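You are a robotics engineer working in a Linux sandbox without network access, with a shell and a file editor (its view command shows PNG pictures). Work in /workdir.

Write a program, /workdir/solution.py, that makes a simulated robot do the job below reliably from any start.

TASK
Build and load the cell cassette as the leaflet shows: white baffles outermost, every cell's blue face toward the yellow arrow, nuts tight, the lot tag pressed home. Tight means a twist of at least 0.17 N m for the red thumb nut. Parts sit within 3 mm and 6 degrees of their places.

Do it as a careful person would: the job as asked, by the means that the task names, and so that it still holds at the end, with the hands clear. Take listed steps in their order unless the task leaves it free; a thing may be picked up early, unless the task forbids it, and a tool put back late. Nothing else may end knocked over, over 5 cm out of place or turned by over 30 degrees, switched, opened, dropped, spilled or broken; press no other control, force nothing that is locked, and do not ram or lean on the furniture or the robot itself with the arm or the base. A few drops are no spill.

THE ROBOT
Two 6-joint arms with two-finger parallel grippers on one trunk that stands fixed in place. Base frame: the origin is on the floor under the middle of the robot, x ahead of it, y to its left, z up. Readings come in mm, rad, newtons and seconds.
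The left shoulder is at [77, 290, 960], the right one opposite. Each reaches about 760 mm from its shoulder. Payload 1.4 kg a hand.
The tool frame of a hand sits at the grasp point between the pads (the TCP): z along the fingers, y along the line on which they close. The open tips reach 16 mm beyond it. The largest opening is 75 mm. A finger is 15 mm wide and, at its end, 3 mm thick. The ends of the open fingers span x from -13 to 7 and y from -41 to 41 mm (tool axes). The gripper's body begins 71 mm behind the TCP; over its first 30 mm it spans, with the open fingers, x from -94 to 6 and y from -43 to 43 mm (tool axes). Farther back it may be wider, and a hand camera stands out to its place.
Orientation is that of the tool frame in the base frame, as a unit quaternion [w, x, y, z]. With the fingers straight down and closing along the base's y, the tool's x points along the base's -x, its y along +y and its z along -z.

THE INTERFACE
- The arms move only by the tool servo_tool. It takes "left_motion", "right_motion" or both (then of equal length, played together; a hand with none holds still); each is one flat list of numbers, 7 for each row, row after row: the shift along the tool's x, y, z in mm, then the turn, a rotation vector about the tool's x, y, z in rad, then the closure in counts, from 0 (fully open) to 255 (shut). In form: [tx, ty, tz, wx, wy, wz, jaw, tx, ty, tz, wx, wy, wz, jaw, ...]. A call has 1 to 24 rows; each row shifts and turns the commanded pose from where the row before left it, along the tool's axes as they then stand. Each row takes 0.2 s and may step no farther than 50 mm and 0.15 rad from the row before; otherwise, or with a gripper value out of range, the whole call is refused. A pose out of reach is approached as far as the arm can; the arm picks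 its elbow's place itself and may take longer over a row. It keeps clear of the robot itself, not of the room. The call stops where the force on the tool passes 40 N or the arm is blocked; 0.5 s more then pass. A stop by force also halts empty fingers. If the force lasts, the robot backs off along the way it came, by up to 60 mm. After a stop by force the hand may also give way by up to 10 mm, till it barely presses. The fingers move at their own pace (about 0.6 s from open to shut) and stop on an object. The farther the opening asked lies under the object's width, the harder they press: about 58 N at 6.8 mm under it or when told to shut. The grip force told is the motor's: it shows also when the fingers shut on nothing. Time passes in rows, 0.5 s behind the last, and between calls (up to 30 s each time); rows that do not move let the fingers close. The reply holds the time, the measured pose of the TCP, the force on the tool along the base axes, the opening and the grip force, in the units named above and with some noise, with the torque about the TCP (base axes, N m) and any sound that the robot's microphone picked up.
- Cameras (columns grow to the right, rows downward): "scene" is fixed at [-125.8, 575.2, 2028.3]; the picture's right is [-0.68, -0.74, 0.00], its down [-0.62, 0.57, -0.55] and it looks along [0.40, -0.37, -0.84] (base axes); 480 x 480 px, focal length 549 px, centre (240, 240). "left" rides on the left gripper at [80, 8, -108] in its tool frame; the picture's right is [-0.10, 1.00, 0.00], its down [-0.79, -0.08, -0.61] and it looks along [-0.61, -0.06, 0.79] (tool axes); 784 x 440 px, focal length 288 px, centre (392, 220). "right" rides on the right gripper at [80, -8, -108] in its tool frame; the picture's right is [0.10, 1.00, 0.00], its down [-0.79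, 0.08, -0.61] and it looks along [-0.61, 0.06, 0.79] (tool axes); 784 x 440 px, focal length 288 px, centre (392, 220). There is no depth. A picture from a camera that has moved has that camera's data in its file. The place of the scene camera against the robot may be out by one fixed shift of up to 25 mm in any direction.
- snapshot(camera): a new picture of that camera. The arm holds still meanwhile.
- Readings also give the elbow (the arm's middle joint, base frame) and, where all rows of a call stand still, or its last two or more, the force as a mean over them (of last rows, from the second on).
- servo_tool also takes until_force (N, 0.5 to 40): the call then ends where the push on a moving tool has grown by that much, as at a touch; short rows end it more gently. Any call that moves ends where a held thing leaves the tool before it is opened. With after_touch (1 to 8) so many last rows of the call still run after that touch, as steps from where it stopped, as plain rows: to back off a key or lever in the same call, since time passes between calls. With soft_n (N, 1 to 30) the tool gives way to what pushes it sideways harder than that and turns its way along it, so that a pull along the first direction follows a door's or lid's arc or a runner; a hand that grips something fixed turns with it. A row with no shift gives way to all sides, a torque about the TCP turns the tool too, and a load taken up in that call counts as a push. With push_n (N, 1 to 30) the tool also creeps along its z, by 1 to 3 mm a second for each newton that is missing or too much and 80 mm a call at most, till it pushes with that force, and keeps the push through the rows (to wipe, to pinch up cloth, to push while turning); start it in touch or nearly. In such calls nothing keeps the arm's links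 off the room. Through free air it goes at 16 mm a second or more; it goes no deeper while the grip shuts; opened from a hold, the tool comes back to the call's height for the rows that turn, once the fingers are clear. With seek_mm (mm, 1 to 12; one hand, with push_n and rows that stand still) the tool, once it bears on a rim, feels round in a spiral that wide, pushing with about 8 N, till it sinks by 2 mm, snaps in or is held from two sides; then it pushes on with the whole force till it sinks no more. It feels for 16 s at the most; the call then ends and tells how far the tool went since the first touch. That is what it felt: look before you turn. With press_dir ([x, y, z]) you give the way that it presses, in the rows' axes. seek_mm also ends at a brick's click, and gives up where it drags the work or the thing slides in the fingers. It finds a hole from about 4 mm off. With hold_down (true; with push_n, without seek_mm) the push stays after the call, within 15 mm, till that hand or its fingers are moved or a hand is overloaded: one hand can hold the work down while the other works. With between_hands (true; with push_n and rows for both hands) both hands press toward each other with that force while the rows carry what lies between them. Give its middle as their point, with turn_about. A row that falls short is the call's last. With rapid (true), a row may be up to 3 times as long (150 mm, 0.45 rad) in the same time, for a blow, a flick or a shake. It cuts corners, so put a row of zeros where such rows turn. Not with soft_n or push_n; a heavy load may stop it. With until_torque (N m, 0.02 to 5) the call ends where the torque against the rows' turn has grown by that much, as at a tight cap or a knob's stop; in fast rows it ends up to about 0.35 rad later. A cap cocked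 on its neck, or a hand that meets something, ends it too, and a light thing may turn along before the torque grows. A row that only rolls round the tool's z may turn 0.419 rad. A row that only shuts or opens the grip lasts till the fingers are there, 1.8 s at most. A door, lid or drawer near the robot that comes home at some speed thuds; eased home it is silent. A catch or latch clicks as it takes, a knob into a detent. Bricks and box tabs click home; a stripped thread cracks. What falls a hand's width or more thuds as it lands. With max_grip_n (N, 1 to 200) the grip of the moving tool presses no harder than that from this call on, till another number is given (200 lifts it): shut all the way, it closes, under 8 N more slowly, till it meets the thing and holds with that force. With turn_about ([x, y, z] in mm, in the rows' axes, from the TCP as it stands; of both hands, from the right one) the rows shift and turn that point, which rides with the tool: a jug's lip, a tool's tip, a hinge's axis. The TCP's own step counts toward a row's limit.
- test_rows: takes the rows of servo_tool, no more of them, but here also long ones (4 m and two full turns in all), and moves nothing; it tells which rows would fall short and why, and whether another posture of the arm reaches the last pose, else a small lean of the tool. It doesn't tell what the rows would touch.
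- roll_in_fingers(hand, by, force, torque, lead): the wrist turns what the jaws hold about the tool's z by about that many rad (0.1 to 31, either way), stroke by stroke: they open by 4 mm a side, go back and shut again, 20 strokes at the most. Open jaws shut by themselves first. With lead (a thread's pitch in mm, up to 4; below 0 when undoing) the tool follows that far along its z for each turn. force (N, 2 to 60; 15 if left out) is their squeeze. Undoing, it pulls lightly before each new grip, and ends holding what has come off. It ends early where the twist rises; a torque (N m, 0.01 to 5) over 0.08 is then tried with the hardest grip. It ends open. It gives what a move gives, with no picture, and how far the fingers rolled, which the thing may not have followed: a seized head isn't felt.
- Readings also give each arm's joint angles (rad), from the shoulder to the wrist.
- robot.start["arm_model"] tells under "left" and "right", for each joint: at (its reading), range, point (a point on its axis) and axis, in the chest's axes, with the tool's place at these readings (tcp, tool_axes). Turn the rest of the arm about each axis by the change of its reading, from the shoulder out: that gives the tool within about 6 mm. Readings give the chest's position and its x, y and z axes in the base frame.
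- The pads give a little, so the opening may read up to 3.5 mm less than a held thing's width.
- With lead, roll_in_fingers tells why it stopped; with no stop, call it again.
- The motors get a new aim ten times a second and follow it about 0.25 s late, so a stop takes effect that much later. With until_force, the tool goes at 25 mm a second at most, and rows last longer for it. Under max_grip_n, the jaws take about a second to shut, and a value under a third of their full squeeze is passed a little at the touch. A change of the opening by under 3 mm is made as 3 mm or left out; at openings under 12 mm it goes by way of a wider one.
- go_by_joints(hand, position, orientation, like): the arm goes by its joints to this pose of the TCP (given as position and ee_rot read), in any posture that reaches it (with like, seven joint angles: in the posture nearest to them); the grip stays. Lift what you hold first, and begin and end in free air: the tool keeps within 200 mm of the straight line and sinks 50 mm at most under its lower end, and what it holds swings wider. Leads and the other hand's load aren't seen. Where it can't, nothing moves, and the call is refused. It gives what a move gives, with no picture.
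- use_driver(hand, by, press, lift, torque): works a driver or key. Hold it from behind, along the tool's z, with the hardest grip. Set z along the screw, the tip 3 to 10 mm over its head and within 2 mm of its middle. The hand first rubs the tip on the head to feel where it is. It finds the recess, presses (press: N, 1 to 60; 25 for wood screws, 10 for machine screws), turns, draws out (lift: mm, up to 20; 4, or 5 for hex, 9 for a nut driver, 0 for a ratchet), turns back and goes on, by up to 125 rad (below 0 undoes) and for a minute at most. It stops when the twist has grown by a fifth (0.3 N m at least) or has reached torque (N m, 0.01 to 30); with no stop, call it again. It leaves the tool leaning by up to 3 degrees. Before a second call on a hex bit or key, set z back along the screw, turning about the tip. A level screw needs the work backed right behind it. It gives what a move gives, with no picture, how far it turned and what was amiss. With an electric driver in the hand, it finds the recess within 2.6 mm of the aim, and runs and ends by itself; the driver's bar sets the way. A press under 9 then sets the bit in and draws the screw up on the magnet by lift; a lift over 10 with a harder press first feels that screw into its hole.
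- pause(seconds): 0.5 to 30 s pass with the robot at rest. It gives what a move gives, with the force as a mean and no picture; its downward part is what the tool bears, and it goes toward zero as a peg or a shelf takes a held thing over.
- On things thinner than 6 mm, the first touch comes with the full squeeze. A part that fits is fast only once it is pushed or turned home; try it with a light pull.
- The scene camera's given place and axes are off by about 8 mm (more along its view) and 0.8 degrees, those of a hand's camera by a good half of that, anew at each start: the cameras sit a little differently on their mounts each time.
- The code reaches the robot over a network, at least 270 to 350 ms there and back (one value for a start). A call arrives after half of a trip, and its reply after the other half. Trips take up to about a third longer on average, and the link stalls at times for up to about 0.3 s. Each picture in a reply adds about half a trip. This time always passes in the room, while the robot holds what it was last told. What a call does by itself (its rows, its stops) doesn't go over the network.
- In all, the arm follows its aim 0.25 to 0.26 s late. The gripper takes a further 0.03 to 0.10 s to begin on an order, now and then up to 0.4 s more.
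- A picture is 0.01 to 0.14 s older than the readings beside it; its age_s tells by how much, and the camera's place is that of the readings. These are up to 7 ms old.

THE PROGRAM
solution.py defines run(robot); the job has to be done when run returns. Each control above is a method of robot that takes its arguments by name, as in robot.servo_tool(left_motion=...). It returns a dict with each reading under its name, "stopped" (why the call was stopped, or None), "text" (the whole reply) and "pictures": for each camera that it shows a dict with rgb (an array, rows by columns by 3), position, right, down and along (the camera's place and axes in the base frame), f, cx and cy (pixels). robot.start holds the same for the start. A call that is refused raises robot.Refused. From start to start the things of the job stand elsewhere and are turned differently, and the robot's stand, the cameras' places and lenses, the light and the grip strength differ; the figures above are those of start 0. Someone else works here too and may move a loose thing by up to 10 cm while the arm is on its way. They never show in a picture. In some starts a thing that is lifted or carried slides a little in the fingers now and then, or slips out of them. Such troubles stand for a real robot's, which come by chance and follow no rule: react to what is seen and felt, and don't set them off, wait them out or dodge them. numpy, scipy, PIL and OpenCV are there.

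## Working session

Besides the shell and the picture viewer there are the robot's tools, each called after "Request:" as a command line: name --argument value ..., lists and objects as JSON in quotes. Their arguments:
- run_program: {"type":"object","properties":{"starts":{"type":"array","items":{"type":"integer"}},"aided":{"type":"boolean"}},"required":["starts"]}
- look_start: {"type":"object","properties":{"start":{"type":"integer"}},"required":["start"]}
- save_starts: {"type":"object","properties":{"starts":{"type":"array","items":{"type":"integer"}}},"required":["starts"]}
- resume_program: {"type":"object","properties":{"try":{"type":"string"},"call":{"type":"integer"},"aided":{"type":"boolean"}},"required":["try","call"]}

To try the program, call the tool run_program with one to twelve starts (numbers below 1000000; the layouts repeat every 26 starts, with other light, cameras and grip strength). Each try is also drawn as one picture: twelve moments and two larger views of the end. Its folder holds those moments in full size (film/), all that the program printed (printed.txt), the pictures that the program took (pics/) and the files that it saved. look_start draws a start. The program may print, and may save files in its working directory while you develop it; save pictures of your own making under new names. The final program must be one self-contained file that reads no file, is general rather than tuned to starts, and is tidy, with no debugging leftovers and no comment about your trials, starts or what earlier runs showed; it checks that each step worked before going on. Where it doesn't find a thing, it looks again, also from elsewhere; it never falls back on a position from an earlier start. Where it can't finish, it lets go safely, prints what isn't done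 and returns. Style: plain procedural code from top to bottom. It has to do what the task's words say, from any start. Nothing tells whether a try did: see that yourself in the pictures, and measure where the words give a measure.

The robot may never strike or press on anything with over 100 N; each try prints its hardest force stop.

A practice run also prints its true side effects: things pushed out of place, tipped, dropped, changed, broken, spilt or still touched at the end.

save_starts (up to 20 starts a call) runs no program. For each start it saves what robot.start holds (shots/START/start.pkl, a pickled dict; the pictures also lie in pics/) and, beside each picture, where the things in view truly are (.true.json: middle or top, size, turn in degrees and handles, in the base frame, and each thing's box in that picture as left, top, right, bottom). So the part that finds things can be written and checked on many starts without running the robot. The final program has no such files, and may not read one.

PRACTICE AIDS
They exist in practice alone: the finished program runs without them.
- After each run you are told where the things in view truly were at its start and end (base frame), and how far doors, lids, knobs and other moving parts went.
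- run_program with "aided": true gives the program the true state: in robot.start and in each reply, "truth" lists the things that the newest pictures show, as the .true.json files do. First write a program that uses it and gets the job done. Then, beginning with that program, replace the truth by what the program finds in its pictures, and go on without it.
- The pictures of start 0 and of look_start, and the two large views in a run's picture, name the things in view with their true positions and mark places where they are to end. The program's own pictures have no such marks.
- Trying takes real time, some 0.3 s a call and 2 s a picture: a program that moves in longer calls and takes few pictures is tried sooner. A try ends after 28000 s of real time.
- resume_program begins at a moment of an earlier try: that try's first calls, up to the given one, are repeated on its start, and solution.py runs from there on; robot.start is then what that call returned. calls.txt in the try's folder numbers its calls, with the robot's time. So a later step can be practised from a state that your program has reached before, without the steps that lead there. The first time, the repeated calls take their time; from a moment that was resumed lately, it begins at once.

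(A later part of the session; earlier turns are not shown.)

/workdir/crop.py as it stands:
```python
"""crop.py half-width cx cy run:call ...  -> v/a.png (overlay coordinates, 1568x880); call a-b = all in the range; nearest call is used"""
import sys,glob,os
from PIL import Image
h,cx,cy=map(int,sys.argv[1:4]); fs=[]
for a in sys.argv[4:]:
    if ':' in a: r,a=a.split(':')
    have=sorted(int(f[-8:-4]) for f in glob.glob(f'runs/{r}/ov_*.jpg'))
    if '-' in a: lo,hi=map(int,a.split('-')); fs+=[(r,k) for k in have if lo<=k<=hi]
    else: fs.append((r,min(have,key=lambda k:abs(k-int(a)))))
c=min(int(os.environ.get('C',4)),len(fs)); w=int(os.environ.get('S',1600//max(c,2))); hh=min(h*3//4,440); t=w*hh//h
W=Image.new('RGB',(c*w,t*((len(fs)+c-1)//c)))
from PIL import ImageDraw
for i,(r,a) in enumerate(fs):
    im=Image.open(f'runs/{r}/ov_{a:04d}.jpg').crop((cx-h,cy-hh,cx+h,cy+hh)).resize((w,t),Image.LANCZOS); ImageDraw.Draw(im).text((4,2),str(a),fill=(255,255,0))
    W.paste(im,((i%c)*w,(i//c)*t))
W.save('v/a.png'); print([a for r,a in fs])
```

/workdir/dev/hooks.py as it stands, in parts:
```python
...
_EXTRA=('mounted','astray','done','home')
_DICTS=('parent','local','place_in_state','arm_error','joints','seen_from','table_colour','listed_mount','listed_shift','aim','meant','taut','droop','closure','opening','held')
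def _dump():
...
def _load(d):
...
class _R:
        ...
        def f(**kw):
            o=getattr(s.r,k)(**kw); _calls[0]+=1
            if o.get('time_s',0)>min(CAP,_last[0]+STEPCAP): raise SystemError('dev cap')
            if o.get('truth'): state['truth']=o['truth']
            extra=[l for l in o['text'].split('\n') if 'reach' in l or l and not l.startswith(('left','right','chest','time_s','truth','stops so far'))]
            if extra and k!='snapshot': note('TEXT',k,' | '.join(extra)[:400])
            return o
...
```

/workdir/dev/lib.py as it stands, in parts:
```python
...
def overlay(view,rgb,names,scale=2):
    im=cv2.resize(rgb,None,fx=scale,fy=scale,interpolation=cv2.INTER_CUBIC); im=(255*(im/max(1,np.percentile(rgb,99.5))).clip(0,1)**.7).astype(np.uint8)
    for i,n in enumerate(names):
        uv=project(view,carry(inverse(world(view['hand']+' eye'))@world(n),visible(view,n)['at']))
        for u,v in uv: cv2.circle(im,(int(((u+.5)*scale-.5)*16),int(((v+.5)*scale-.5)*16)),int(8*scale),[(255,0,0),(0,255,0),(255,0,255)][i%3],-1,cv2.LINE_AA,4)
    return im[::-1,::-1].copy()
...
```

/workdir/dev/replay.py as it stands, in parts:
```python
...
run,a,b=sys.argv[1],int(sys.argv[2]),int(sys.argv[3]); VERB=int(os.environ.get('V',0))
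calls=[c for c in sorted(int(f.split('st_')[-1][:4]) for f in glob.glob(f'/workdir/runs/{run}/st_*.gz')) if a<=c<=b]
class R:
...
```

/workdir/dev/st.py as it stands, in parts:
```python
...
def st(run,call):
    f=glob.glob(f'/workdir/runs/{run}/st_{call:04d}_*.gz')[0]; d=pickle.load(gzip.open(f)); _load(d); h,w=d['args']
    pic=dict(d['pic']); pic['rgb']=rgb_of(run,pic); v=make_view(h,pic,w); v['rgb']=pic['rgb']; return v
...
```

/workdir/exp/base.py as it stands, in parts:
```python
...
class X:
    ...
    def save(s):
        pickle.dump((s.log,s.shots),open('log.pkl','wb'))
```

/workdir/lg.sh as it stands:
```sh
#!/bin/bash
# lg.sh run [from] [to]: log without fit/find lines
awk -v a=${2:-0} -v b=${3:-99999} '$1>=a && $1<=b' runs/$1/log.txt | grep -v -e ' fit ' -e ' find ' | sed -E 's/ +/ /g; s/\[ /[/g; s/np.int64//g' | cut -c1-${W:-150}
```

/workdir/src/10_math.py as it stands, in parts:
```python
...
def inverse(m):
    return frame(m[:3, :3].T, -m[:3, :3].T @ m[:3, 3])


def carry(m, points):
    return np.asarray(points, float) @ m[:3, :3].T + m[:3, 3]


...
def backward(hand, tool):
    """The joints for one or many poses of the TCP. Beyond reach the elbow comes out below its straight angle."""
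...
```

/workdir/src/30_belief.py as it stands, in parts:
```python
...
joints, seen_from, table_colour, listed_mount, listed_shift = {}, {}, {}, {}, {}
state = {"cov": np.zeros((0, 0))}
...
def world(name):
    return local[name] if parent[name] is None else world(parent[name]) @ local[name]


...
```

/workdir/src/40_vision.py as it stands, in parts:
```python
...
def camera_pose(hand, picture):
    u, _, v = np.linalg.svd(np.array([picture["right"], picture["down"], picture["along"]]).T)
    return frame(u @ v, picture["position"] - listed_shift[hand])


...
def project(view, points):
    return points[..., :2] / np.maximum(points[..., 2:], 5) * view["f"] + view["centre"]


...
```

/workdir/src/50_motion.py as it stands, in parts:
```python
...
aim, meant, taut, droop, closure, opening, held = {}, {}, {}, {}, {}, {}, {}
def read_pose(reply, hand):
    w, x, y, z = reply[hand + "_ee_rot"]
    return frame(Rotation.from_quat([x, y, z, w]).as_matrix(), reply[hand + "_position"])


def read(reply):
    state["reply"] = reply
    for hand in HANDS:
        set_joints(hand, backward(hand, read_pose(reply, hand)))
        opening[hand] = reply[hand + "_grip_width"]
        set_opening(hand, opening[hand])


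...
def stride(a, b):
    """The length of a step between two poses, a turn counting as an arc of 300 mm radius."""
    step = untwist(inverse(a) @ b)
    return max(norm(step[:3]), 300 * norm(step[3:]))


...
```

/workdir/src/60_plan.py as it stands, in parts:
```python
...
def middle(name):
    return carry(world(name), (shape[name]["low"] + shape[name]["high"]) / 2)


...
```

```bash
cd /workdir && W=130 ./lg.sh 027_start7 44 125 | grep -v arrive; W=130 ./lg.sh 027_start2 44 105 | grep -v arrive
```

```text
44 119.8 CHECKPOINT tag wall 294 cpu 44
48 133.3 SOUGHT tag True
48 133.3 TRANSFER tag left [-141.3 -55.3 16. ] [0.27 -0.64 -0.72]
57 161.0 at grasp tag [1.21 -1.05 -0.42 0.06 0.22 0.29]
58 162.4 shut 15.4
60 164.5 in hand [-0.55 0.01 0.35 -0.03 0.22 -0.01]
66 182.2 side view tag True 345.09 [0.4 0.6 0.66 0.06 -0.09 -0.37]
68 187.3 hover tag [0.79 1.14 13.78]
71 193.4 hover tag [-0.19 0.57 13.82]
75 197.2 side view tag True 347.38 [-0.03 0.03 0.28 0.01 -0.03 -0.01]
75 197.2 down tag [-0.81 -1.54 9.63] [-1.9, 1.1, 6.0]
76 204.6 jiggled tag [2.86 -3.29 11.38]
80 207.2 side view tag True 347.04 [0.65 0.16 0.28 0.03 -0.02 -0.12]
80 207.2 down tag [1.98 -3.12 10.51] [-1.4, -0.4, 6.6]
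82 217.2 jiggled tag [2.99 -0.7 11.74]
86 219.7 side view tag True 348.57 [0.01 -0. 0.19 0.03 -0.02 -0.01]
86 219.7 down tag [2.1 -0.53 11.12] [-2.4, 0.2, 9.0]
88 231.4 jiggled tag [1.38 -2.91 11.5 ]
92 234.0 side view tag True 344.57 [0.13 -0.05 -0.02 0.01 0. 0. ]
92 234.0 down tag [1. -3.15 10.99] [-1.8, -0.4, 5.8]
95 238.5 side view tag True 343.72 [0.06 -0.04 -0.08 -0.01 -0.05 -0.01]
99 249.1 hover tag [1.22 2.4 13.64]
103 257.7 hover tag [-0.07 -0.98 12.64]
107 261.5 side view tag True 345.0 [-0.04 0.04 0.13 -0. -0.02 0. ]
107 261.5 down tag [-0.38 -0.56 9.44] [-0.4, 1.9, 7.2]
108 269.3 jiggled tag [1.02 -0.46 11.01]
112 271.9 side view tag True 345.3 [0.55 0.34 0.14 0.02 -0.02 0.09]
112 271.9 down tag [-0.28 -0. 9.91] [-2.1, 0.6, 6.0]
114 281.1 jiggled tag [-0.58 -2.53 10.75]
118 283.8 side view tag True 342.84 [-0. 0.02 0.12 -0.01 -0.06 0. ]
118 283.8 down tag [-1.46 -2.33 9.98] [-1.3, -0.1, 8.1]
120 295.4 jiggled tag [-0.05 -1.62 10.84]
124 297.9 side view tag True 343.58 [0. -0.01 -0.03 -0.02 -0.02 0. ]
124 297.9 down tag [-0.78 -0.83 10.4 ] [-3.1, -2.3, 9.7]
45 132.2 SOUGHT tag True
45 132.2 TRANSFER tag left [-141.3 -55.3 16. ] [0.16 -0.59 -0.79]
52 150.2 at grasp tag [0.35 -0.79 -0.87 0.14 0. -0.14]
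53 151.7 shut 16.0
55 153.7 in hand [0.45 -0.01 1.26 0.01 0.76 -0.01]
60 171.7 side view tag True 340.24 [-0.57 -0.06 -0.01 0.05 0.15 -0.05]
64 180.5 hover tag [0.63 0.68 15.16]
68 189.4 hover tag [1.69 1.32 18.02]
72 199.0 hover tag [-1.91 -0.12 12.05]
76 203.3 side view tag True 343.81 [0.24 -0.02 -0.08 0. 0. 0.01]
76 203.3 down tag [2.63 -0.57 10.18] [0.1, 0.5, 1.4]
77 210.3 jiggled tag [3.43 0.43 10.36]
81 213.0 side view tag True 343.6 [0.09 -0.01 -0.01 0.01 0.01 0.01]
81 213.0 down tag [4.91 -0.07 10.27] [-1.3, 1.3, 0.7]
83 222.3 jiggled tag [2.31 1.17 10.09]
87 224.9 side view tag True 345.65 [0.06 -0.01 -0.02 0. 0.02 0. ]
87 224.9 down tag [1.27 0.93 9.93] [-1.1, 2.5, 2.9]
89 236.3 jiggled tag [3.05 2.36 10.26]
93 238.9 side view tag True 346.28 [3.44 -0.22 -0.24 -0.21 -0.39 -0.02]
93 238.9 down tag [3.63 3.47 10.22] [-1.8, 1.2, 0.2]
96 243.3 side view tag True 341.59 [0.31 -0.03 -0.02 0.01 0. 0.02]
99 251.3 hover tag [-0.61 -0.94 15.21]
103 260.2 hover tag [0.07 0.08 14.8 ]
```

```bash
cd /workdir && C=3 S=520 python crop.py 130 784 400 027_start7:66 71 73 105 027_start2:72 74 && cp v/a.png v/b.png && ls runs/027_start7/ov_00{6,7}* && grep TRUE runs/027_start7/log.txt | head
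```

```text
[66, 71, 74, 106, 72, 75]
runs/027_start7/ov_0060.jpg
runs/027_start7/ov_0063.jpg
runs/027_start7/ov_0066.jpg
runs/027_start7/ov_0068.jpg
runs/027_start7/ov_0071.jpg
runs/027_start7/ov_0074.jpg
runs/027_start7/ov_0075.jpg
runs/027_start7/ov_0079.jpg
```

View /workdir/v/b.png

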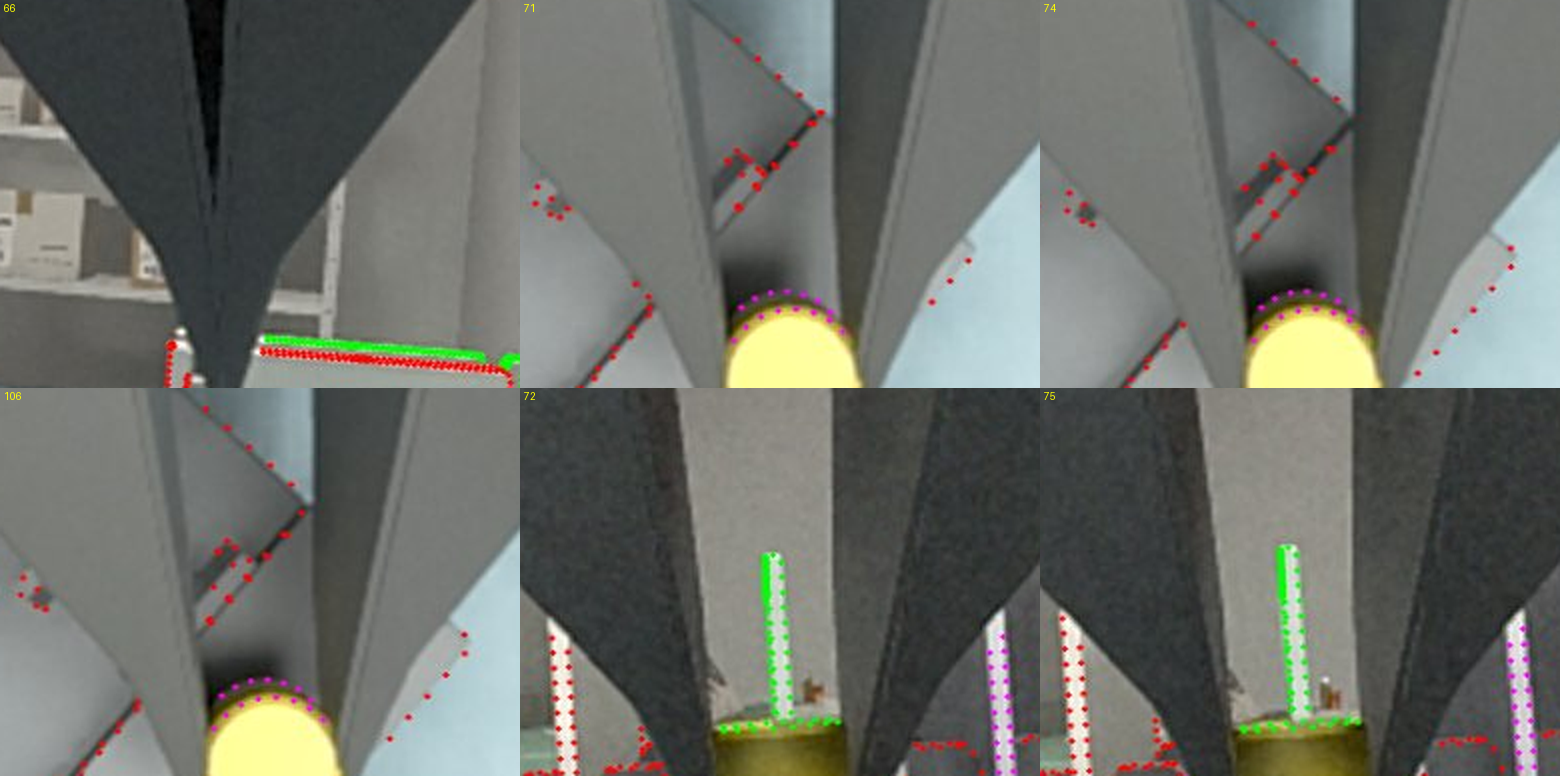

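```bash
cd /workdir && cat > z.py <<'E'
"""z.py half-width thing run:call ... -> v/a.png: overlays cropped round a thing (call a-b = all; RAW=1 without dots)"""
exec(open('/workdir/dev/st.py').read())
from PIL import Image,ImageDraw
h=int(sys.argv[1]); name=sys.argv[2]; fs=[]
for a in sys.argv[3:]:
    if ':' in a: r,a=a.split(':')
    have=sorted(int(f[-8:-4]) for f in glob.glob(f'runs/{r}/ov_*.jpg'))
    if '-' in a: lo,hi=map(int,a.split('-')); fs+=[(r,k) for k in have if lo<=k<=hi]
    else: fs.append((r,min(have,key=lambda k:abs(k-int(a)))))
c=min(int(os.environ.get('C',4)),len(fs)); w=int(os.environ.get('S',1600//max(c,2))); hh=h*3//4; t=w*hh//h
W=Image.new('RGB',(c*w,t*((len(fs)+c-1)//c)))
for i,(r,a) in enumerate(fs):
    v=st(r,a); n=held.get(v['hand']) or list(held.values())[0] if name=='held' else name
    u=project(v,carry(inverse(world(v['hand']+' eye')),middle(n))); cx,cy=int(1568-2*u[0]),int(880-2*u[1])
    im=Image.open(f'runs/{r}/ov_{a:04d}.jpg') if not os.environ.get('RAW') else Image.fromarray(overlay(v,v['rgb'],[]))
    im=im.crop((cx-h,cy-hh,cx+h,cy+hh)).resize((w,t),Image.LANCZOS); ImageDraw.Draw(im).text((4,2),f"{r[9:]}:{a} {v['hand']}",fill=(255,255,0))
    W.paste(im,((i%c)*w,(i//c)*t))
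W.save('v/a.png'); print([a for r,a in fs])
E
C=4 python z.py 50 tag 027_start7:66 75 107 124 027_start2:60 76 87 93 027_start15:66 76 027_start6:100 130
```

```text
[66, 75, 107, 124, 60, 76, 87, 93, 66, 74, 99, 129]
```

View /workdir/v/a.png

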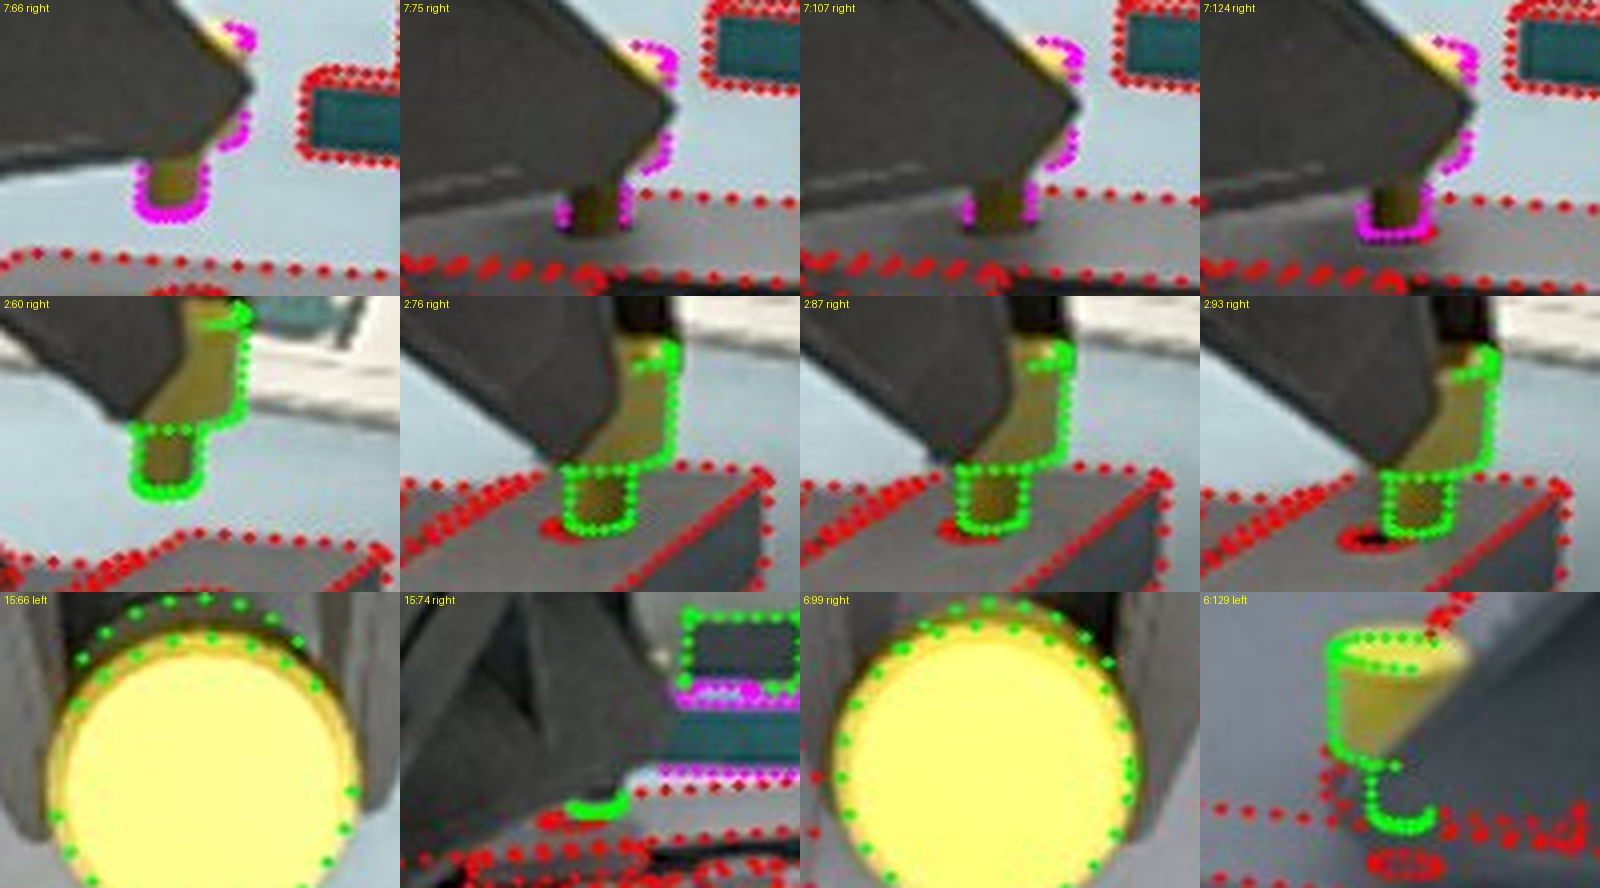

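```bash
cd /workdir && grep -l seek_mm exp/* ; grep -h "seek_mm" exp/* | cut -c1-220 | head; grep -rh -i -e "felt" -e "spiral" -e "sank" runs/0[012]*/log.txt runs/0[012]*/printed.txt 2>/dev/null | cut -c1-330 | head -12
```

```text
(no output)
```

```bash
cd /workdir && for s in 0 4 1 3 18; do echo == $s; W=110 ./lg.sh 027_start$s | awk '/TRANSFER tag/{p=1} /TRANSFER end/{p=0} p' | grep -e hover -e down -e jiggled -e pushed -e SEAT -e PRESSED -e TRANSFER -e TROUB | head -22; done
```

```text
== 0
32 119.2 TRANSFER tag left [-141.3 -55.3 16. ] [0.11 0.61 -0.79]
51 170.7 hover tag [0.69 -0.45 13.57]
55 175.4 down tag [0.61 -0.02 7.45] [-1.4, 1.2, 4.3]
63 189.8 pushed (8, 16) [0.32 -0.1 4.4 ]
68 200.2 IN SEAT tag [0.17 -0.08 4.72] True
68 200.2 IN SEAT tag [0.17 -0.08 4.72] True
93 242.7 PRESSED True [[-0.04 0.83 1.92]]
116 281.8 PRESSED True [[-0.2 0.96 0.37]]
116 281.8 IN SEAT tag [-0.2 0.96 0.37] True
== 4
47 141.1 TRANSFER tag left [-141.3 -55.3 16. ] [0.45 -0.53 -0.72]
68 199.2 hover tag [3.32 1.88 11.76]
72 209.1 hover tag [0.26 -1.16 14.69]
76 218.4 hover tag [-0.38 0.47 12.99]
79 223.8 down tag [-0.97 -0.8 8.54] [-1.5, -0.2, 5.7]
86 235.6 pushed (8, 16) [-0.32 -0.3 8.01]
93 249.1 pushed (16, 22) [-0.21 -0.16 2.92]
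98 257.5 IN SEAT tag [0.51 -0.37 2.86] True
98 257.5 IN SEAT tag [0.51 -0.37 2.86] True
122 302.2 PRESSED True [[-0.08 -0.14 -0.27]]
122 302.2 IN SEAT tag [-0.08 -0.14 -0.27] True
== 1
45 116.8 TRANSFER tag left [-141.3 -55.3 16. ] [0.35 -0.51 -0.79]
64 168.5 hover tag [0.51 -0.69 15.01]
68 172.6 down tag [0.34 0.28 7.19] [-1.2, 1.8, 4.3]
76 187.1 pushed (8, 16) [0.14 0.33 1.98]
81 197.6 IN SEAT tag [0.2 -0.13 1.95] True
81 197.6 IN SEAT tag [0.2 -0.13 1.95] True
105 240.3 PRESSED True [[0.05 0.04 -0.18]]
105 240.3 IN SEAT tag [0.05 0.04 -0.18] True
== 3
80 217.0 TRANSFER tag left [-141.3 -55.3 16. ] [-0.14 0.68 -0.72]
99 267.2 hover tag [-1.89 2.82 13.77]
103 276.1 hover tag [0.1 -0.57 14.44]
107 280.7 down tag [0.39 -0.05 14.93] [-5.2, 2.4, 10.4]
108 288.6 jiggled tag [-1.06 4.03 12.89]
112 291.5 down tag [0.73 6.02 12.77] [-3.2, 1.8, 11.6]
114 303.7 jiggled tag [1.44 1.25 8.83]
118 306.5 down tag [3. 0.22 7.76] [-0.1, 2.1, 4.3]
126 320.0 pushed (8, 16) [3.1 0.25 4.14]
133 340.6 hover tag [4.67 4.64 17.94]
137 349.9 hover tag [-0.13 -0.19 12.3 ]
141 354.2 down tag [0.87 0. 8.37] [-1.0, 2.1, 2.3]
149 368.0 pushed (8, 16) [1.06 -0.84 4.4 ]
154 377.9 IN SEAT tag [0.47 -0.66 4.53] True
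154 377.9 IN SEAT tag [0.47 -0.66 4.53] True
178 422.6 PRESSED True [[0.26 -0.09 0.38]]
178 422.6 IN SEAT tag [0.26 -0.09 0.38] True
== 18
45 132.8 TRANSFER tag right [-141.3 -55.3 16. ] [0.29 0.63 -0.72]
66 191.7 hover tag [0.79 1.54 13.97]
70 200.9 hover tag [-0.09 -1.41 12.24]
73 208.2 hover tag [-0.23 -0.07 13.37]
78 218.0 down tag [-1.63 -2.17 9.09] [-1.2, 0.5, 0.6]
79 224.0 jiggled tag [0.65 -4.23 9.29]
83 226.6 down tag [-1.94 -3.16 9.17] [-2.2, 0.0, 1.3]
85 236.9 jiggled tag [0.38 -0.02 8.52]
89 239.4 down tag [0.77 0.28 8.47] [-3.2, -0.7, 1.5]
97 252.8 pushed (8, 16) [0.62 0.27 5.21]
105 267.3 pushed (16, 22) [0.65 0.22 3.64]
110 276.9 IN SEAT tag [1.11 0.49 3.92] True
110 276.9 IN SEAT tag [1.11 0.49 3.92] True
138 341.3 PRESSED True [[0.22 0.08 4.58]]
161 382.4 PRESSED True [[-0.21 -0.1 -1.28]]
161 382.4 IN SEAT tag [-0.21 -0.1 -1.28] True
```

```bash
cd /workdir && W=200 ./lg.sh 027_start4 225 240 | grep -v -e TRUE -e arrive| tail -12; echo; W=200 ./lg.sh 027_start0 116 530 | grep -e TEXT -e TROUBLE -e TRANSFER -e STOPO -e SOUGHT -e POOR -e shut -e "in hand" | head -50
```

```text
225 518.2 IN SEAT comb 2 [-0.98 -0.04 -0.01 -0.98 -0.12 0.11] True
225 518.2 IN SEAT comb 2 [-0.98 -0.04 -0.01 -0.98 -0.12 0.11] True
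225 518.2 CHECKPOINT comb 1 wall 834 cpu 112
225 518.2 CHECKPOINT comb 1 wall 834 cpu 112
225 518.2 STOPOVER comb 1 left [455.28 325.02]
232 538.4 at grasp comb 1 [-0.73 1.16 -0.36 -0.24 -0.21 -0.19]
233 539.8 shut 16.8
235 541.9 in hand [0.7 0.13 0.43 0.42 0.1 0.26]

116 281.8 TRANSFER end plate 1 left [-114. 0. 10.] [0.17 -0. -0.99]
124 305.4 shut 11.8
126 307.5 in hand [0.34 0.05 -0.23 0.2 0.03 0.14]
152 358.3 TRANSFER end plate 2 left [114. 0. 10.] [0.5 -0.03 -0.87]
159 374.6 shut 11.8
161 376.7 in hand [10.76 0.1 13.32 0.1 -0.96 0.13]
189 437.0 TRANSFER comb 1 left [0. -66.5 54. ] [-0. 0.01 -1. ]
196 454.4 shut 17.2
198 456.5 in hand [-1.24 0.17 -0.93 -0.08 -0.19 0.45]
203 471.9 SOUGHT bar False
219 501.4 TRANSFER comb 2 left [0. 66.5 54. ] [0.34 0.06 -0.94]
227 520.2 shut 17.0
229 522.2 in hand [1.74 0.01 0.44 0.05 0.19 0.05]
233 532.5 SOUGHT bar False
262 599.3 SOUGHT bar False
289 660.7 SOUGHT bar False
313 716.5 SOUGHT bar False
333 765.3 POOR HOLD comb 2
338 785.5 POOR HOLD comb 2
347 801.5 TRANSFER comb 2 left [0. 66.5 54. ] [0.01 0.17 -0.98]
356 826.0 shut 17.0
358 828.1 in hand [-0.84 -0.04 1.34 0.1 -0.13 0.02]
362 840.1 SOUGHT bar False
389 897.9 SOUGHT bar False
413 950.9 SOUGHT bar False
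471 1084.4 TRANSFER comb 2 left [0. 66.5 54. ] [0.01 0.17 -0.98]
478 1098.5 shut 17.0
479 1098.5 TEXT servo_tool stopped in row 6 (left hand): the held thing left the tool; the commanded pose is now the measured one
479 1100.9 TROUBLE stopped in row 6 (left hand): the held thing left the tool; the commanded pose is now the measured one
483 1111.2 SOUGHT comb 2 True
483 1111.2 TRANSFER comb 2 left [0. 66.5 54. ] [0.01 0.17 -0.98]
492 1134.6 shut 17.2
493 1134.6 TEXT servo_tool stopped in row 5 (left hand): the held thing left the tool; the commanded pose is now the measured one
493 1136.5 TROUBLE stopped in row 5 (left hand): the held thing left the tool; the commanded pose is now the measured one
497 1146.7 SOUGHT comb 2 True
497 1146.7 TRANSFER comb 2 left [0. 66.5 54. ] [0.01 0.17 -0.98]
504 1166.0 shut 17.2
506 1168.1 in hand [-0.5 -0.01 -0.44 0.19 -0.24 -0.17]
```

```bash
cd /workdir && W=200 ./lg.sh 027_start4 241 260 | grep -v -e TRUE -e arrive| head -8; echo; W=120 ./lg.sh 027_start0 229 300 | grep -v -e arrive -e "side view" | awk 'NR<34'; W=200 ./lg.sh 027_start0 525 540 | grep -v -e TRUE -e arrive| head -8
```

```text
246 561.5 CHECKPOINT comb 1 wall 875 cpu 119
246 561.5 TRANSFER comb 1 left [0. 66.5 54. ] [-0.34 0.06 -0.94]
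246 561.5 TROUBLE out of reach
247 566.8 CHECKPOINT comb 1 wall 878 cpu 119
247 566.8 TRANSFER comb 1 left [0. 66.5 54. ] [-0.34 0.06 -0.94]
247 566.8 TROUBLE out of reach
247 566.8 CHECKPOINT comb 1 wall 879 cpu 120
247 566.8 TRANSFER comb 1 left [0. 66.5 54. ] [-0.34 0.06 -0.94]

229 522.2 in hand [1.74 0.01 0.44 0.05 0.19 0.05]
232 532.5 TRUE comb 2 [-6.2 50. 83. ] err [-1. 0.1 0.2] tilt 2
233 532.5 SOUGHT bar False
233 532.5 TRUE comb 2 [-3.3 60.3 98. ] err [6.1 -10.2 1.7] tilt 1
237 545.7 TRUE comb 2 [-6. 77.2 83. ] err [21.2 -0.2 -0.5] tilt 5
237 545.7 hover comb 2 [-15.08 -12.54 20.93 -15.11 -8.6 22.15]
241 555.0 TRUE comb 2 [-21.1 67.5 84. ] err [21.1 -1.3 -0.3] tilt 4
241 555.0 hover comb 2 [0.01 -0.16 22.46 0. 0.79 23.03]
244 559.2 TRUE comb 2 [-21.1 67.5 80. ] err [21.3 -0.7 -1. ] tilt 5
244 559.2 down comb 2 [0.24 -1.28 13.31 0.04 0.39 22.68] [0.7, -1.0, 4.3]
245 565.8 jiggled comb 2 [-0.3 -2.46 24.11 -0.3 -3.08 23.74]
248 568.6 TRUE comb 2 [-21.4 70.5 82. ] err [20.6 -0.9 -0.2] tilt 5
248 568.6 down comb 2 [1.04 -3.41 18.16 0.98 -3.27 23.5 ] [0.5, -0.8, 4.1]
250 576.9 jiggled comb 2 [-0.38 -3.59 24.28 -0.38 -3.24 24. ]
254 581.3 TRUE comb 2 [-20.4 70.6 74. ] err [20.7 0.1 -2.8] tilt 7
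254 581.3 down comb 2 [1.16 -6.28 -2.25 -0.25 -2.83 22.83] [1.2, -0.2, 3.6]
256 593.0 jiggled comb 2 [-0.83 -3.01 22.08 -0.83 -2.76 22.55]
259 595.8 TRUE comb 2 [-20.3 69.6 81. ] err [21.6 -0.8 -0.2] tilt 3
259 595.8 down comb 2 [-1.11 -2.87 17.51 -1.16 -2.29 22.11] [1.2, -0.2, 4.5]
261 599.3 TRUE comb 2 [-22.1 67.4 94. ] err [21.3 -0.2 -0.7] tilt 2
262 599.3 SOUGHT bar False
262 599.3 TRUE comb 2 [-22.1 67.4 94. ] err [22. -0.2 0.1] tilt 2
264 607.4 TRUE comb 2 [-23. 66.3 88. ] err [21.1 -0.9 -0.1] tilt 1
264 607.4 hover comb 2 [1.87 1.32 26.57 1.87 0.68 27.31]
268 616.6 TRUE comb 2 [-22.1 67.4 91. ] err [21.2 -0.8 -0.6] tilt 1
268 616.6 hover comb 2 [0.88 -0.49 29.24 0.88 0.05 29.61]
272 622.9 TRUE comb 2 [-22.1 67.4 81. ] err [20.9 0.1 -0.6] tilt 2
272 622.9 down comb 2 [1.39 -1.76 16.81 1.32 -0.49 21.99] [2.0, -1.2, 5.2]
273 629.6 jiggled comb 2 [-0.4 -3.23 24.15 -0.4 -2.91 23.16]
276 632.3 TRUE comb 2 [-21.4 70.5 83. ] err [21. -0.7 0.1] tilt 1
276 632.3 down comb 2 [0.38 -4.27 22.18 0.38 -2.72 21.95] [1.3, -0.6, 4.5]
278 641.0 jiggled comb 2 [-1.1 -4.01 23.23 -1.1 -5.13 22.95]
281 643.7 TRUE comb 2 [-20.4 70.6 83. ] err [21.3 -0.2 -0.5] tilt 1
527 1218.9 down comb 2 [1.13 -0.44 -0.02 1.12 0.28 -0.32] [1.2, -0.6, 3.5]
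532 1226.2 SOUGHT base False
535 1239.7 IN SEAT comb 2 [0.5 -0.55 0.34 0.5 -0.65 -0.08] True
535 1239.7 IN SEAT comb 2 [0.5 -0.55 0.34 0.5 -0.65 -0.08] True
535 1239.7 CHECKPOINT comb 2 wall 1796 cpu 230
535 1239.7 CHECKPOINT comb 2 wall 1796 cpu 230
535 1239.7 TRANSFER baffle 1 right [88. 0. 10.] [-0. 0.5 -0.87]
535 1239.7 TROUBLE out of reach
```

```bash
cd /workdir && awk '$1>=232 && $1<=237' runs/027_start0/log.txt | grep -v -e find -e arrive | cut -c1-110 | awk '{$2="";print}' | tr '\n' ';' ; C=2 python crop.py 784 784 440 027_start0:233 237
```

```text
232  fit base 0 0.53 3818.18;232  fit base 1 0.53 3904.84;232  fit base 4 0.92 4104.54;232  fit bar 0 0.89 912.8;232  fit rack 0 0.89 301.14;232  fit nut 2 0 0.8 53.5;232  fit nut 2 1 0.8 53.52;232  fit nut 2 4 0.8 53.56;232  fit comb 2 0 0.95 1197.72;232  TRUE comb 2 [-6.2 50. 83. ] err [-1. 0.1 0.2] tilt 2;233  fit base 0 0.85 2580.15;233  fit bar 0 0.4 944.28;233  fit bar 1 0.4 944.27;233  fit bar 4 0.52 971.92;233  fit stand 0 0.87 986.79;233  fit rack 0 0.71 2965.74;233  fit rack 1 0.75 2963.39;233  fit rack 4 0.74 2918.48;233  fit nut 2 0 0.19 76.84;233  fit nut 2 1 0.21 69.81;233  fit nut 2 4 0.41 27.77;233  fit nut 1 0 0.93 63.28;233  fit block 0 0.95 54.78;233  SOUGHT bar False;233  fit comb 2 0 0.26 662.79;233  fit comb 2 1 0.44 667.75;233  fit comb 2 4 0.81 656.02;233  TRUE comb 2 [-3.3 60.3 98. ] err [ 6.1 -10.2 1.7] tilt 1;233  side view comb 2 True 499.61 [-10.14 1.18 16.58 3.28 1.19 -1.58];237  fit base 0 0.54 5024.57;237  fit base 1 0.91 4923.26;237  fit bar 0 0.98 615.23;237  fit nut 2 0 0.68 58.43;237  fit nut 2 1 0.68 58.49;237  fit nut 2 4 0.68 54.26;237  fit comb 2 0 0.48 1673.67;237  fit comb 2 1 0.69 1489.27;237  fit comb 2 4 0.87 1592.1;237  TRUE comb 2 [-6. 77.2 83. ] err [21.2 -0.2 -0.5] tilt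 5;237  hover comb 2 [-15.08 -12.54 20.93 -15.11 -8.6 22.15];[233, 237]
```

View /workdir/v/a.png

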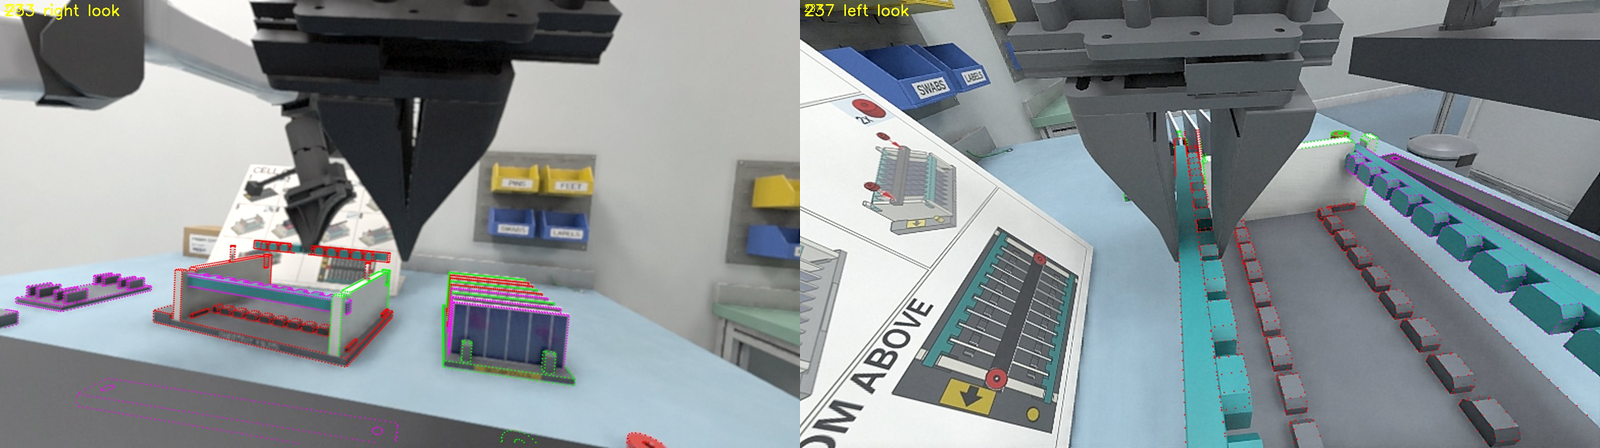

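```bash
cd /workdir && sed -n '229,236p' runs/027_start0/calls.txt | cut -c1-200; cat > /tmp/t3.py <<'E'
exec(open('/workdir/dev/st.py').read())
for k in (232,233,237):
    f=glob.glob(f'runs/027_start0/st_{k:04d}_*.gz')[0]; d=pickle.load(gzip.open(f)); _load(d)
    r=state['reply']; print(k,r['time_s'],r['left_position'],r['left_ft_force'],'aim',aim['left'][:3,3].round(1),'q',joints['left'],'meant',meant['left'],'droop',droop['left'])
    if d['args'][0]=='left': print('   picture q',backward('left',camera_pose('left',d['pic'])@inverse(listed_mount['left'])),{a:b for a,b in d['pic'].items() if a in('age_s',)})
    print('   ',r['text'][:200].replace('\n',' | '))
# how often does the picture posture differ from the reply before?
for run in ('027_start0','027_start1','027_start18','027_start3'):
    o=[]
    for f in sorted(glob.glob(f'runs/{run}/st_*.gz'))[1:]:
        d=pickle.load(gzip.open(f)); h=d['args'][0]
        cam=camera_pose.__wrapped__ if 0 else None
        listed_shift.update(d['listed_shift']); listed_mount.update(d['listed_mount'])
        p=camera_pose(h,d['pic'])@inverse(listed_mount[h]); s=stride(p,read_pose(d['state']['reply'],h))
        o.append((s,int(f.split('_')[-2])))
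    print(run,len(o),np.percentile([a for a,b in o],[50,90,97]),[(round(a),b) for a,b in o if a>4])
E
python /tmp/t3.py
```

```text
229 522.6 s snapshot
230 529.7 s servo_tool
231 532.5 s servo_tool
232 532.9 s snapshot
233 535.2 s snapshot
234 540.6 s servo_tool
235 543.2 s servo_tool
236 545.7 s servo_tool
232 532.5 [559.1, 46.1, 868.8] [-3.5, 2.2, 1.2] aim [552.4  46.9 852.4] q [ 0.45  1.11  0.59  1.18  1.25 -1.28] meant [ 0.45  1.13  0.58  1.21  1.25 -1.28] droop [-0.    0.02  0.    0.02  0.   -0.  ]
   picture q [ 0.45  1.12  0.59  1.2   1.25 -1.28] {'age_s': 0.034}
    time_s: 532.5 | left_position: [559.1, 46.1, 868.8] | left_ee_rot: [0.186, 0.757, 0.62, -0.091] | left_ft_force: [-3.5, 2.2, 1.2] | left_moment: [-0.2, -0.01, 0.0] | left_grip_width: 17.0 | left_gripper_force: 58
233 532.5 [559.1, 46.1, 868.8] [-3.5, 2.2, 1.2] aim [552.4  46.9 852.4] q [ 0.45  1.12  0.59  1.2   1.25 -1.28] meant [ 0.45  1.13  0.58  1.21  1.25 -1.28] droop [-0.    0.02  0.    0.02  0.   -0.  ]
    time_s: 532.5 | left_position: [559.1, 46.1, 868.8] | left_ee_rot: [0.186, 0.757, 0.62, -0.091] | left_ft_force: [-3.5, 2.2, 1.2] | left_moment: [-0.2, -0.01, 0.0] | left_grip_width: 17.0 | left_gripper_force: 58
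237 545.7 [566.0, 54.4, 844.9] [0.0, -1.6, 2.6] aim [566.4  58.7 836. ] q [ 0.45  1.05  0.8   0.99  1.31 -1.27] meant [ 0.45  1.04  0.8   0.97  1.31 -1.26] droop [-0.    0.01 -0.01  0.01  0.   -0.  ]
   picture q [ 0.45  1.05  0.8   0.99  1.3  -1.27] {'age_s': 0.025}
    time_s: 545.7 | left_position: [566.0, 54.4, 844.9] | left_ee_rot: [0.191, 0.753, 0.627, -0.059] | left_ft_force: [0.0, -1.6, 2.6] | left_moment: [0.02, 0.01, 0.06] | left_grip_width: 17.0 | left_gripper_force: 5
027_start0 144 [0.7  1.03 1.37] [(12, 232), (6, 532)]
027_start1 157 [0.89 1.39 1.62] []
027_start18 256 [0.71 1.01 1.36] [(13, 735)]
027_start3 115 [0.72 1.46 1.94] []
```

```bash
cd /workdir && W=120 ./lg.sh 027_start1 | awk '/TRANSFER bar/{p=1} p' | grep -v -e arrive -e "side view" -e CHECKP | awk '{$2="";print}' | head -120
```

```text
396  TRANSFER bar right [0. 0. 76.] [0.01 0.17 -0.99]
403  at grasp bar [-0.75 0.35 -0.9 0.15 -0.08 -0.19]
404  shut 21.1
406  TRUE bar [-1.4 -154.5 25. ] err [-0.8 -0.4 0.7] tilt 1
406  in hand [0.44 0. 0.17 -0.04 0.48 -0.13]
408  TRUE bar [-4. -0.3 121. ] err [0.4 -0.8 -0.2] tilt 1
410  TRUE bar [-4. -0.3 121. ] err [0.9 -0.1 -0.2] tilt 1
414  TRUE bar [1.1 2.5 112. ] err [0. -0.1 0.6] tilt 0
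414  hover bar [1.08 3.03 32.44 1.07 1.79 30.73]
418  TRUE bar [-0. -0.5 109. ] err [-0.2 -0.6 0.2] tilt 1
418  hover bar [-0.2 -0.67 28.77 -0.21 -1.57 27.56]
421  TRUE bar [-2. -0.4 110. ] err [0.4 -0.2 -0.1] tilt 0
421  hover bar [-1.63 -0.85 29.43 -1.64 -0.38 28.36]
424  TRUE bar [-1. -1.4 106. ] err [0. -0.3 -0.1] tilt 0
424  down bar [-1.05 -2.02 25.24 -1.06 -1.5 24.56] [-0.1, -0.1, 4.5]
425  jiggled bar [2.34 0.65 19.07 2.34 0.59 19.76]
429  TRUE bar [-1. 0.6 81. ] err [0.1 -0.2 -0. ] tilt 0
429  down bar [-0.93 1.49 3.82 -1.07 -0.73 -3.9 ] [-0.7, 0.2, 1.5]
431  jiggled bar [1.14 1.01 2.05 1.14 0.53 1.71]
434  TRUE bar [0. 0.5 82. ] err [-0.5 -0.3 0.5] tilt 1
434  down bar [-0.57 0.65 3.53 -0.61 -0.12 -0.53] [0.1, 0.5, 1.6]
436  jiggled bar [-0.67 0.3 2.29 -0.69 -0.11 -0.38]
439  TRUE bar [0. 0.5 81. ] err [-0.7 -0.2 0.4] tilt 0
439  down bar [-0.72 0.89 2.89 -0.78 -0.15 -2.17] [-0.1, 1.2, 3.9]
441  TRUE bar [2. -1.5 113. ] err [-0.4 0.3 0.5] tilt 0
442  TRUE bar [2. -0.5 114. ] err [0. -0.7 -0.5] tilt 0
445  TRUE bar [1.1 1.5 111. ] err [-0.1 -0.3 -0.4] tilt 0
445  hover bar [0.95 1.59 30.61 0.94 0.74 28.67]
449  TRUE bar [-0. -1.5 106. ] err [-0.2 -0.3 -0.1] tilt 0
449  hover bar [-0.22 -1.87 25.07 -0.22 -1.8 24.69]
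451  TRUE bar [0. 0.5 110. ] err [-0.4 -0.2 -0.8] tilt 0
451  hover bar [-0.38 0.6 28.76 -0.39 -0. 27.61]
456  TRUE bar [-1. 0.6 91. ] err [-0.7 -0.6 -0.5] tilt 0
456  down bar [-1.76 1.57 16.41 -2.2 -1.58 2.68] [-0.1, -0.7, 5.0]
457  jiggled bar [1.51 2.31 11.19 1.5 1.52 13.39]
461  TRUE bar [-1. 0.6 86. ] err [-0.5 -0.2 0.1] tilt 2
461  down bar [-1.47 0.78 6.08 -1.48 0.03 4.16] [0.7, 0.7, 4.6]
463  jiggled bar [-0.42 0.38 4.49 -0.42 0.08 4.6 ]
466  TRUE bar [-1. 0.6 84. ] err [-0.5 -0.2 0.5] tilt 2
466  down bar [-1.56 0.98 4.95 -1.58 -0.15 2.04] [0.1, -0.7, 2.6]
468  jiggled bar [-1.06 0.68 3.17 -1.06 0.23 3.69]
471  TRUE bar [0. 0.5 81. ] err [-1.3 -0.2 0.6] tilt 0
471  down bar [-1.27 0.9 1.57 -1.28 -0.17 -0.46] [1.4, 2.4, 5.3]
476  TRUE bar [0. 0.5 81. ] err [0.1 -0.2 0.5] tilt 0
476  IN SEAT bar [0.16 -0.18 -0.04 0.15 0.79 1.05] True
476  IN SEAT bar [0.16 -0.18 -0.04 0.15 0.79 1.05] True
476  TRANSFER nut 1 right [114. 0. 86.] [0. -0. -1.]
484  at grasp nut 1 [-2.73 4.14 -6.51 -1.25 -0.39 0.18]
485  at grasp nut 1 [-2.98 4.33 -5.5 -1.07 -0.86 0.17]
486  at grasp nut 1 [-3.03 4.82 -4.89 -1.12 -0.96 0.17]
488  TROUBLE no grip on nut 1
489  TRANSFER nut 1 right [114. 0. 86.] [0. -0. -1.]
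496  at grasp nut 1 [-3.14 5.64 -6.51 -1.18 -0.68 0.16]
497  at grasp nut 1 [-3.6 6.2 -5.25 -1.64 -0.85 0.16]
498  at grasp nut 1 [-3.2 6.03 -4.87 -1.59 -0.74 0.16]
500  TROUBLE no grip on nut 1
501  TRANSFER nut 1 right [114. 0. 86.] [0. -0. -1.]
507  at grasp nut 1 [-2.07 6.42 -5.56 -1.2 -0.66 0.11]
508  at grasp nut 1 [-2.8 6.72 -5.06 -1.31 -0.61 0.12]
509  at grasp nut 1 [-3.17 6.41 -4.76 -1.31 -0.61 0.22]
511  TROUBLE no grip on nut 1
512  TRANSFER nut 1 right [114. 0. 86.] [-0. -0. -1.]
518  at grasp nut 1 [0.61 0.84 -1.6 -0.03 0.09 0.08]
519  shut 23.4
521  in hand [-0.32 0.05 1.23 -0.02 0.13 -0. ]
523  TRUE nut 1 [115. -1.5 123. ] err [-1.3 -1.1 0.5] tilt 1
524  TRUE nut 1 [115. -1.5 123. ] err [-0.8 -0.9 -0.3] tilt 1
528  TRUE nut 1 [118.2 2.4 112. ] err [0. -1.1 0.5] tilt 1
528  hover nut 1 [0.98 4.32 19.45]
531  TRUE nut 1 [115.1 0.5 111. ] err [-0.9 -0.9 -0.2] tilt 1
531  hover nut 1 [0.44 -0.02 17.83]
535  TRUE nut 1 [114.1 0.6 99. ] err [-0.5 -0.7 0.2] tilt 0
535  down nut 1 [-0.04 -0.35 6.22] [0.8, 0.0, 4.1]
540  TRUE nut 1 [114.1 0.6 99. ] err [-0.3 -0.7 0.3] tilt 0
540  IN SEAT nut 1 [0.03 -0.24 6.33] True
540  IN SEAT nut 1 [0.03 -0.24 6.33] True
544  TRUE nut 1 [114.1 0.6 99. ] err [0. -0.6 -0.4] tilt 0
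546  TRUE nut 1 [114.1 0.6 99. ] err [0.1 -0.6 -0.4] tilt 0
548  stroke 5.61 24.5 [-0.22 -0.25 1.73] 0.04
551  TRUE nut 1 [114.1 0.6 99. ] err [0.2 -0.6 -0.6] tilt 0
554  stroke 5.36 23.8 [-1.83 -0.24 0.98] 0.07
557  TRUE nut 1 [114.1 0.6 98. ] err [0.2 -0.7 0. ] tilt 0
560  stroke 5.02 24.1 [-3.19 -0.58 1.34] 0.03
563  TRUE nut 1 [114.1 0.6 98. ] err [0.3 -0.7 -0.4] tilt 0
565  stroke 4.58 24.1 [-2.07 -1.34 0.72] 0.0
568  TRUE nut 1 [114.1 0.6 97. ] err [0.4 -0.7 0.3] tilt 0
570  stroke 4.34 23.9 [-0.99 -0.79 -0.27] 0.04
573  TRUE nut 1 [114.1 0.6 97. ] err [0.4 -0.7 0.2] tilt 0
576  stroke 4.2 24.1 [-2.19 -0.57 3.03] 0.02
579  TRUE nut 1 [114.1 0.6 97. ] err [0.5 -0.7 -0.1] tilt 0
581  stroke 3.88 24.1 [-1.16 -0.74 -0.03] 0.0
584  TRUE nut 1 [114.1 0.6 96. ] err [0.6 -0.7 0.6] tilt 0
586  stroke 3.6 23.9 [-0.26 -0.9 -0.06] 0.03
589  TRUE nut 1 [114.1 -0.4 96. ] err [0.7 0.3 0.5] tilt 0
591  stroke 3.46 24.5 [-2.42 -0.79 -0.04] 0.03
594  TRUE nut 1 [114.1 -0.4 95. ] err [0.8 0.3 1.2] tilt 0
596  stroke 3.22 23.9 [-1.27 -0.52 0.21] 0.0
599  TRUE nut 1 [114.1 -0.4 95. ] err [0.8 0.2 0.9] tilt 0
602  stroke 2.89 24.1 [-1.82 -0.6 2.54] 0.05
605  TRUE nut 1 [114.1 -0.4 95. ] err [0.9 0.2 0.6] tilt 0
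607  stroke 2.65 24.1 [-0.55 -0.84 1.23] 0.05
610  TRUE nut 1 [114.1 -0.4 94. ] err [1. 0.3 1.2] tilt 0
612  stroke 2.21 23.9 [-1.75 -0.79 -0.15] 0.0
615  TRUE nut 1 [114.1 -0.4 94. ] err [1. 0.3 0.9] tilt 0
618  stroke 1.94 24.1 [-1.09 -0.39 1.92] 0.01
621  TRUE nut 1 [114.1 -0.4 94. ] err [1.1 0.3 0.8] tilt 0
623  stroke 1.75 24.3 [-0.95 -0.68 0.41] 0.02
626  TRUE nut 1 [114.1 -0.4 93. ] err [1.1 0.2 1.3] tilt 0
628  stroke 1.3 23.9 [0.25 -0.46 0.71] 0.14
631  TRUE nut 1 [114.1 -0.4 93. ] err [1.1 0.2 1.1] tilt 0
635  stroke 1.14 23.9 [-2.1 -0.53 1.33] 0.08
638  TRUE nut 1 [114.1 -0.4 93. ] err [1.1 0.3 1.2] tilt 0
640  stroke 1.2 24.1 [1.8 -0.69 0.61] 0.03
643  TRUE nut 1 [114.1 -0.4 93. ] err [1.1 0.3 1.2] tilt 0
646  TEXT servo_tool stopped in row 21 (right hand): the held thing left the tool; the commanded pose is now the m
646  TROUBLE stopped in row 21 (right hand): the held thing left the tool; the commanded pose is now the measured
648  Traceback (most recent call last):
```

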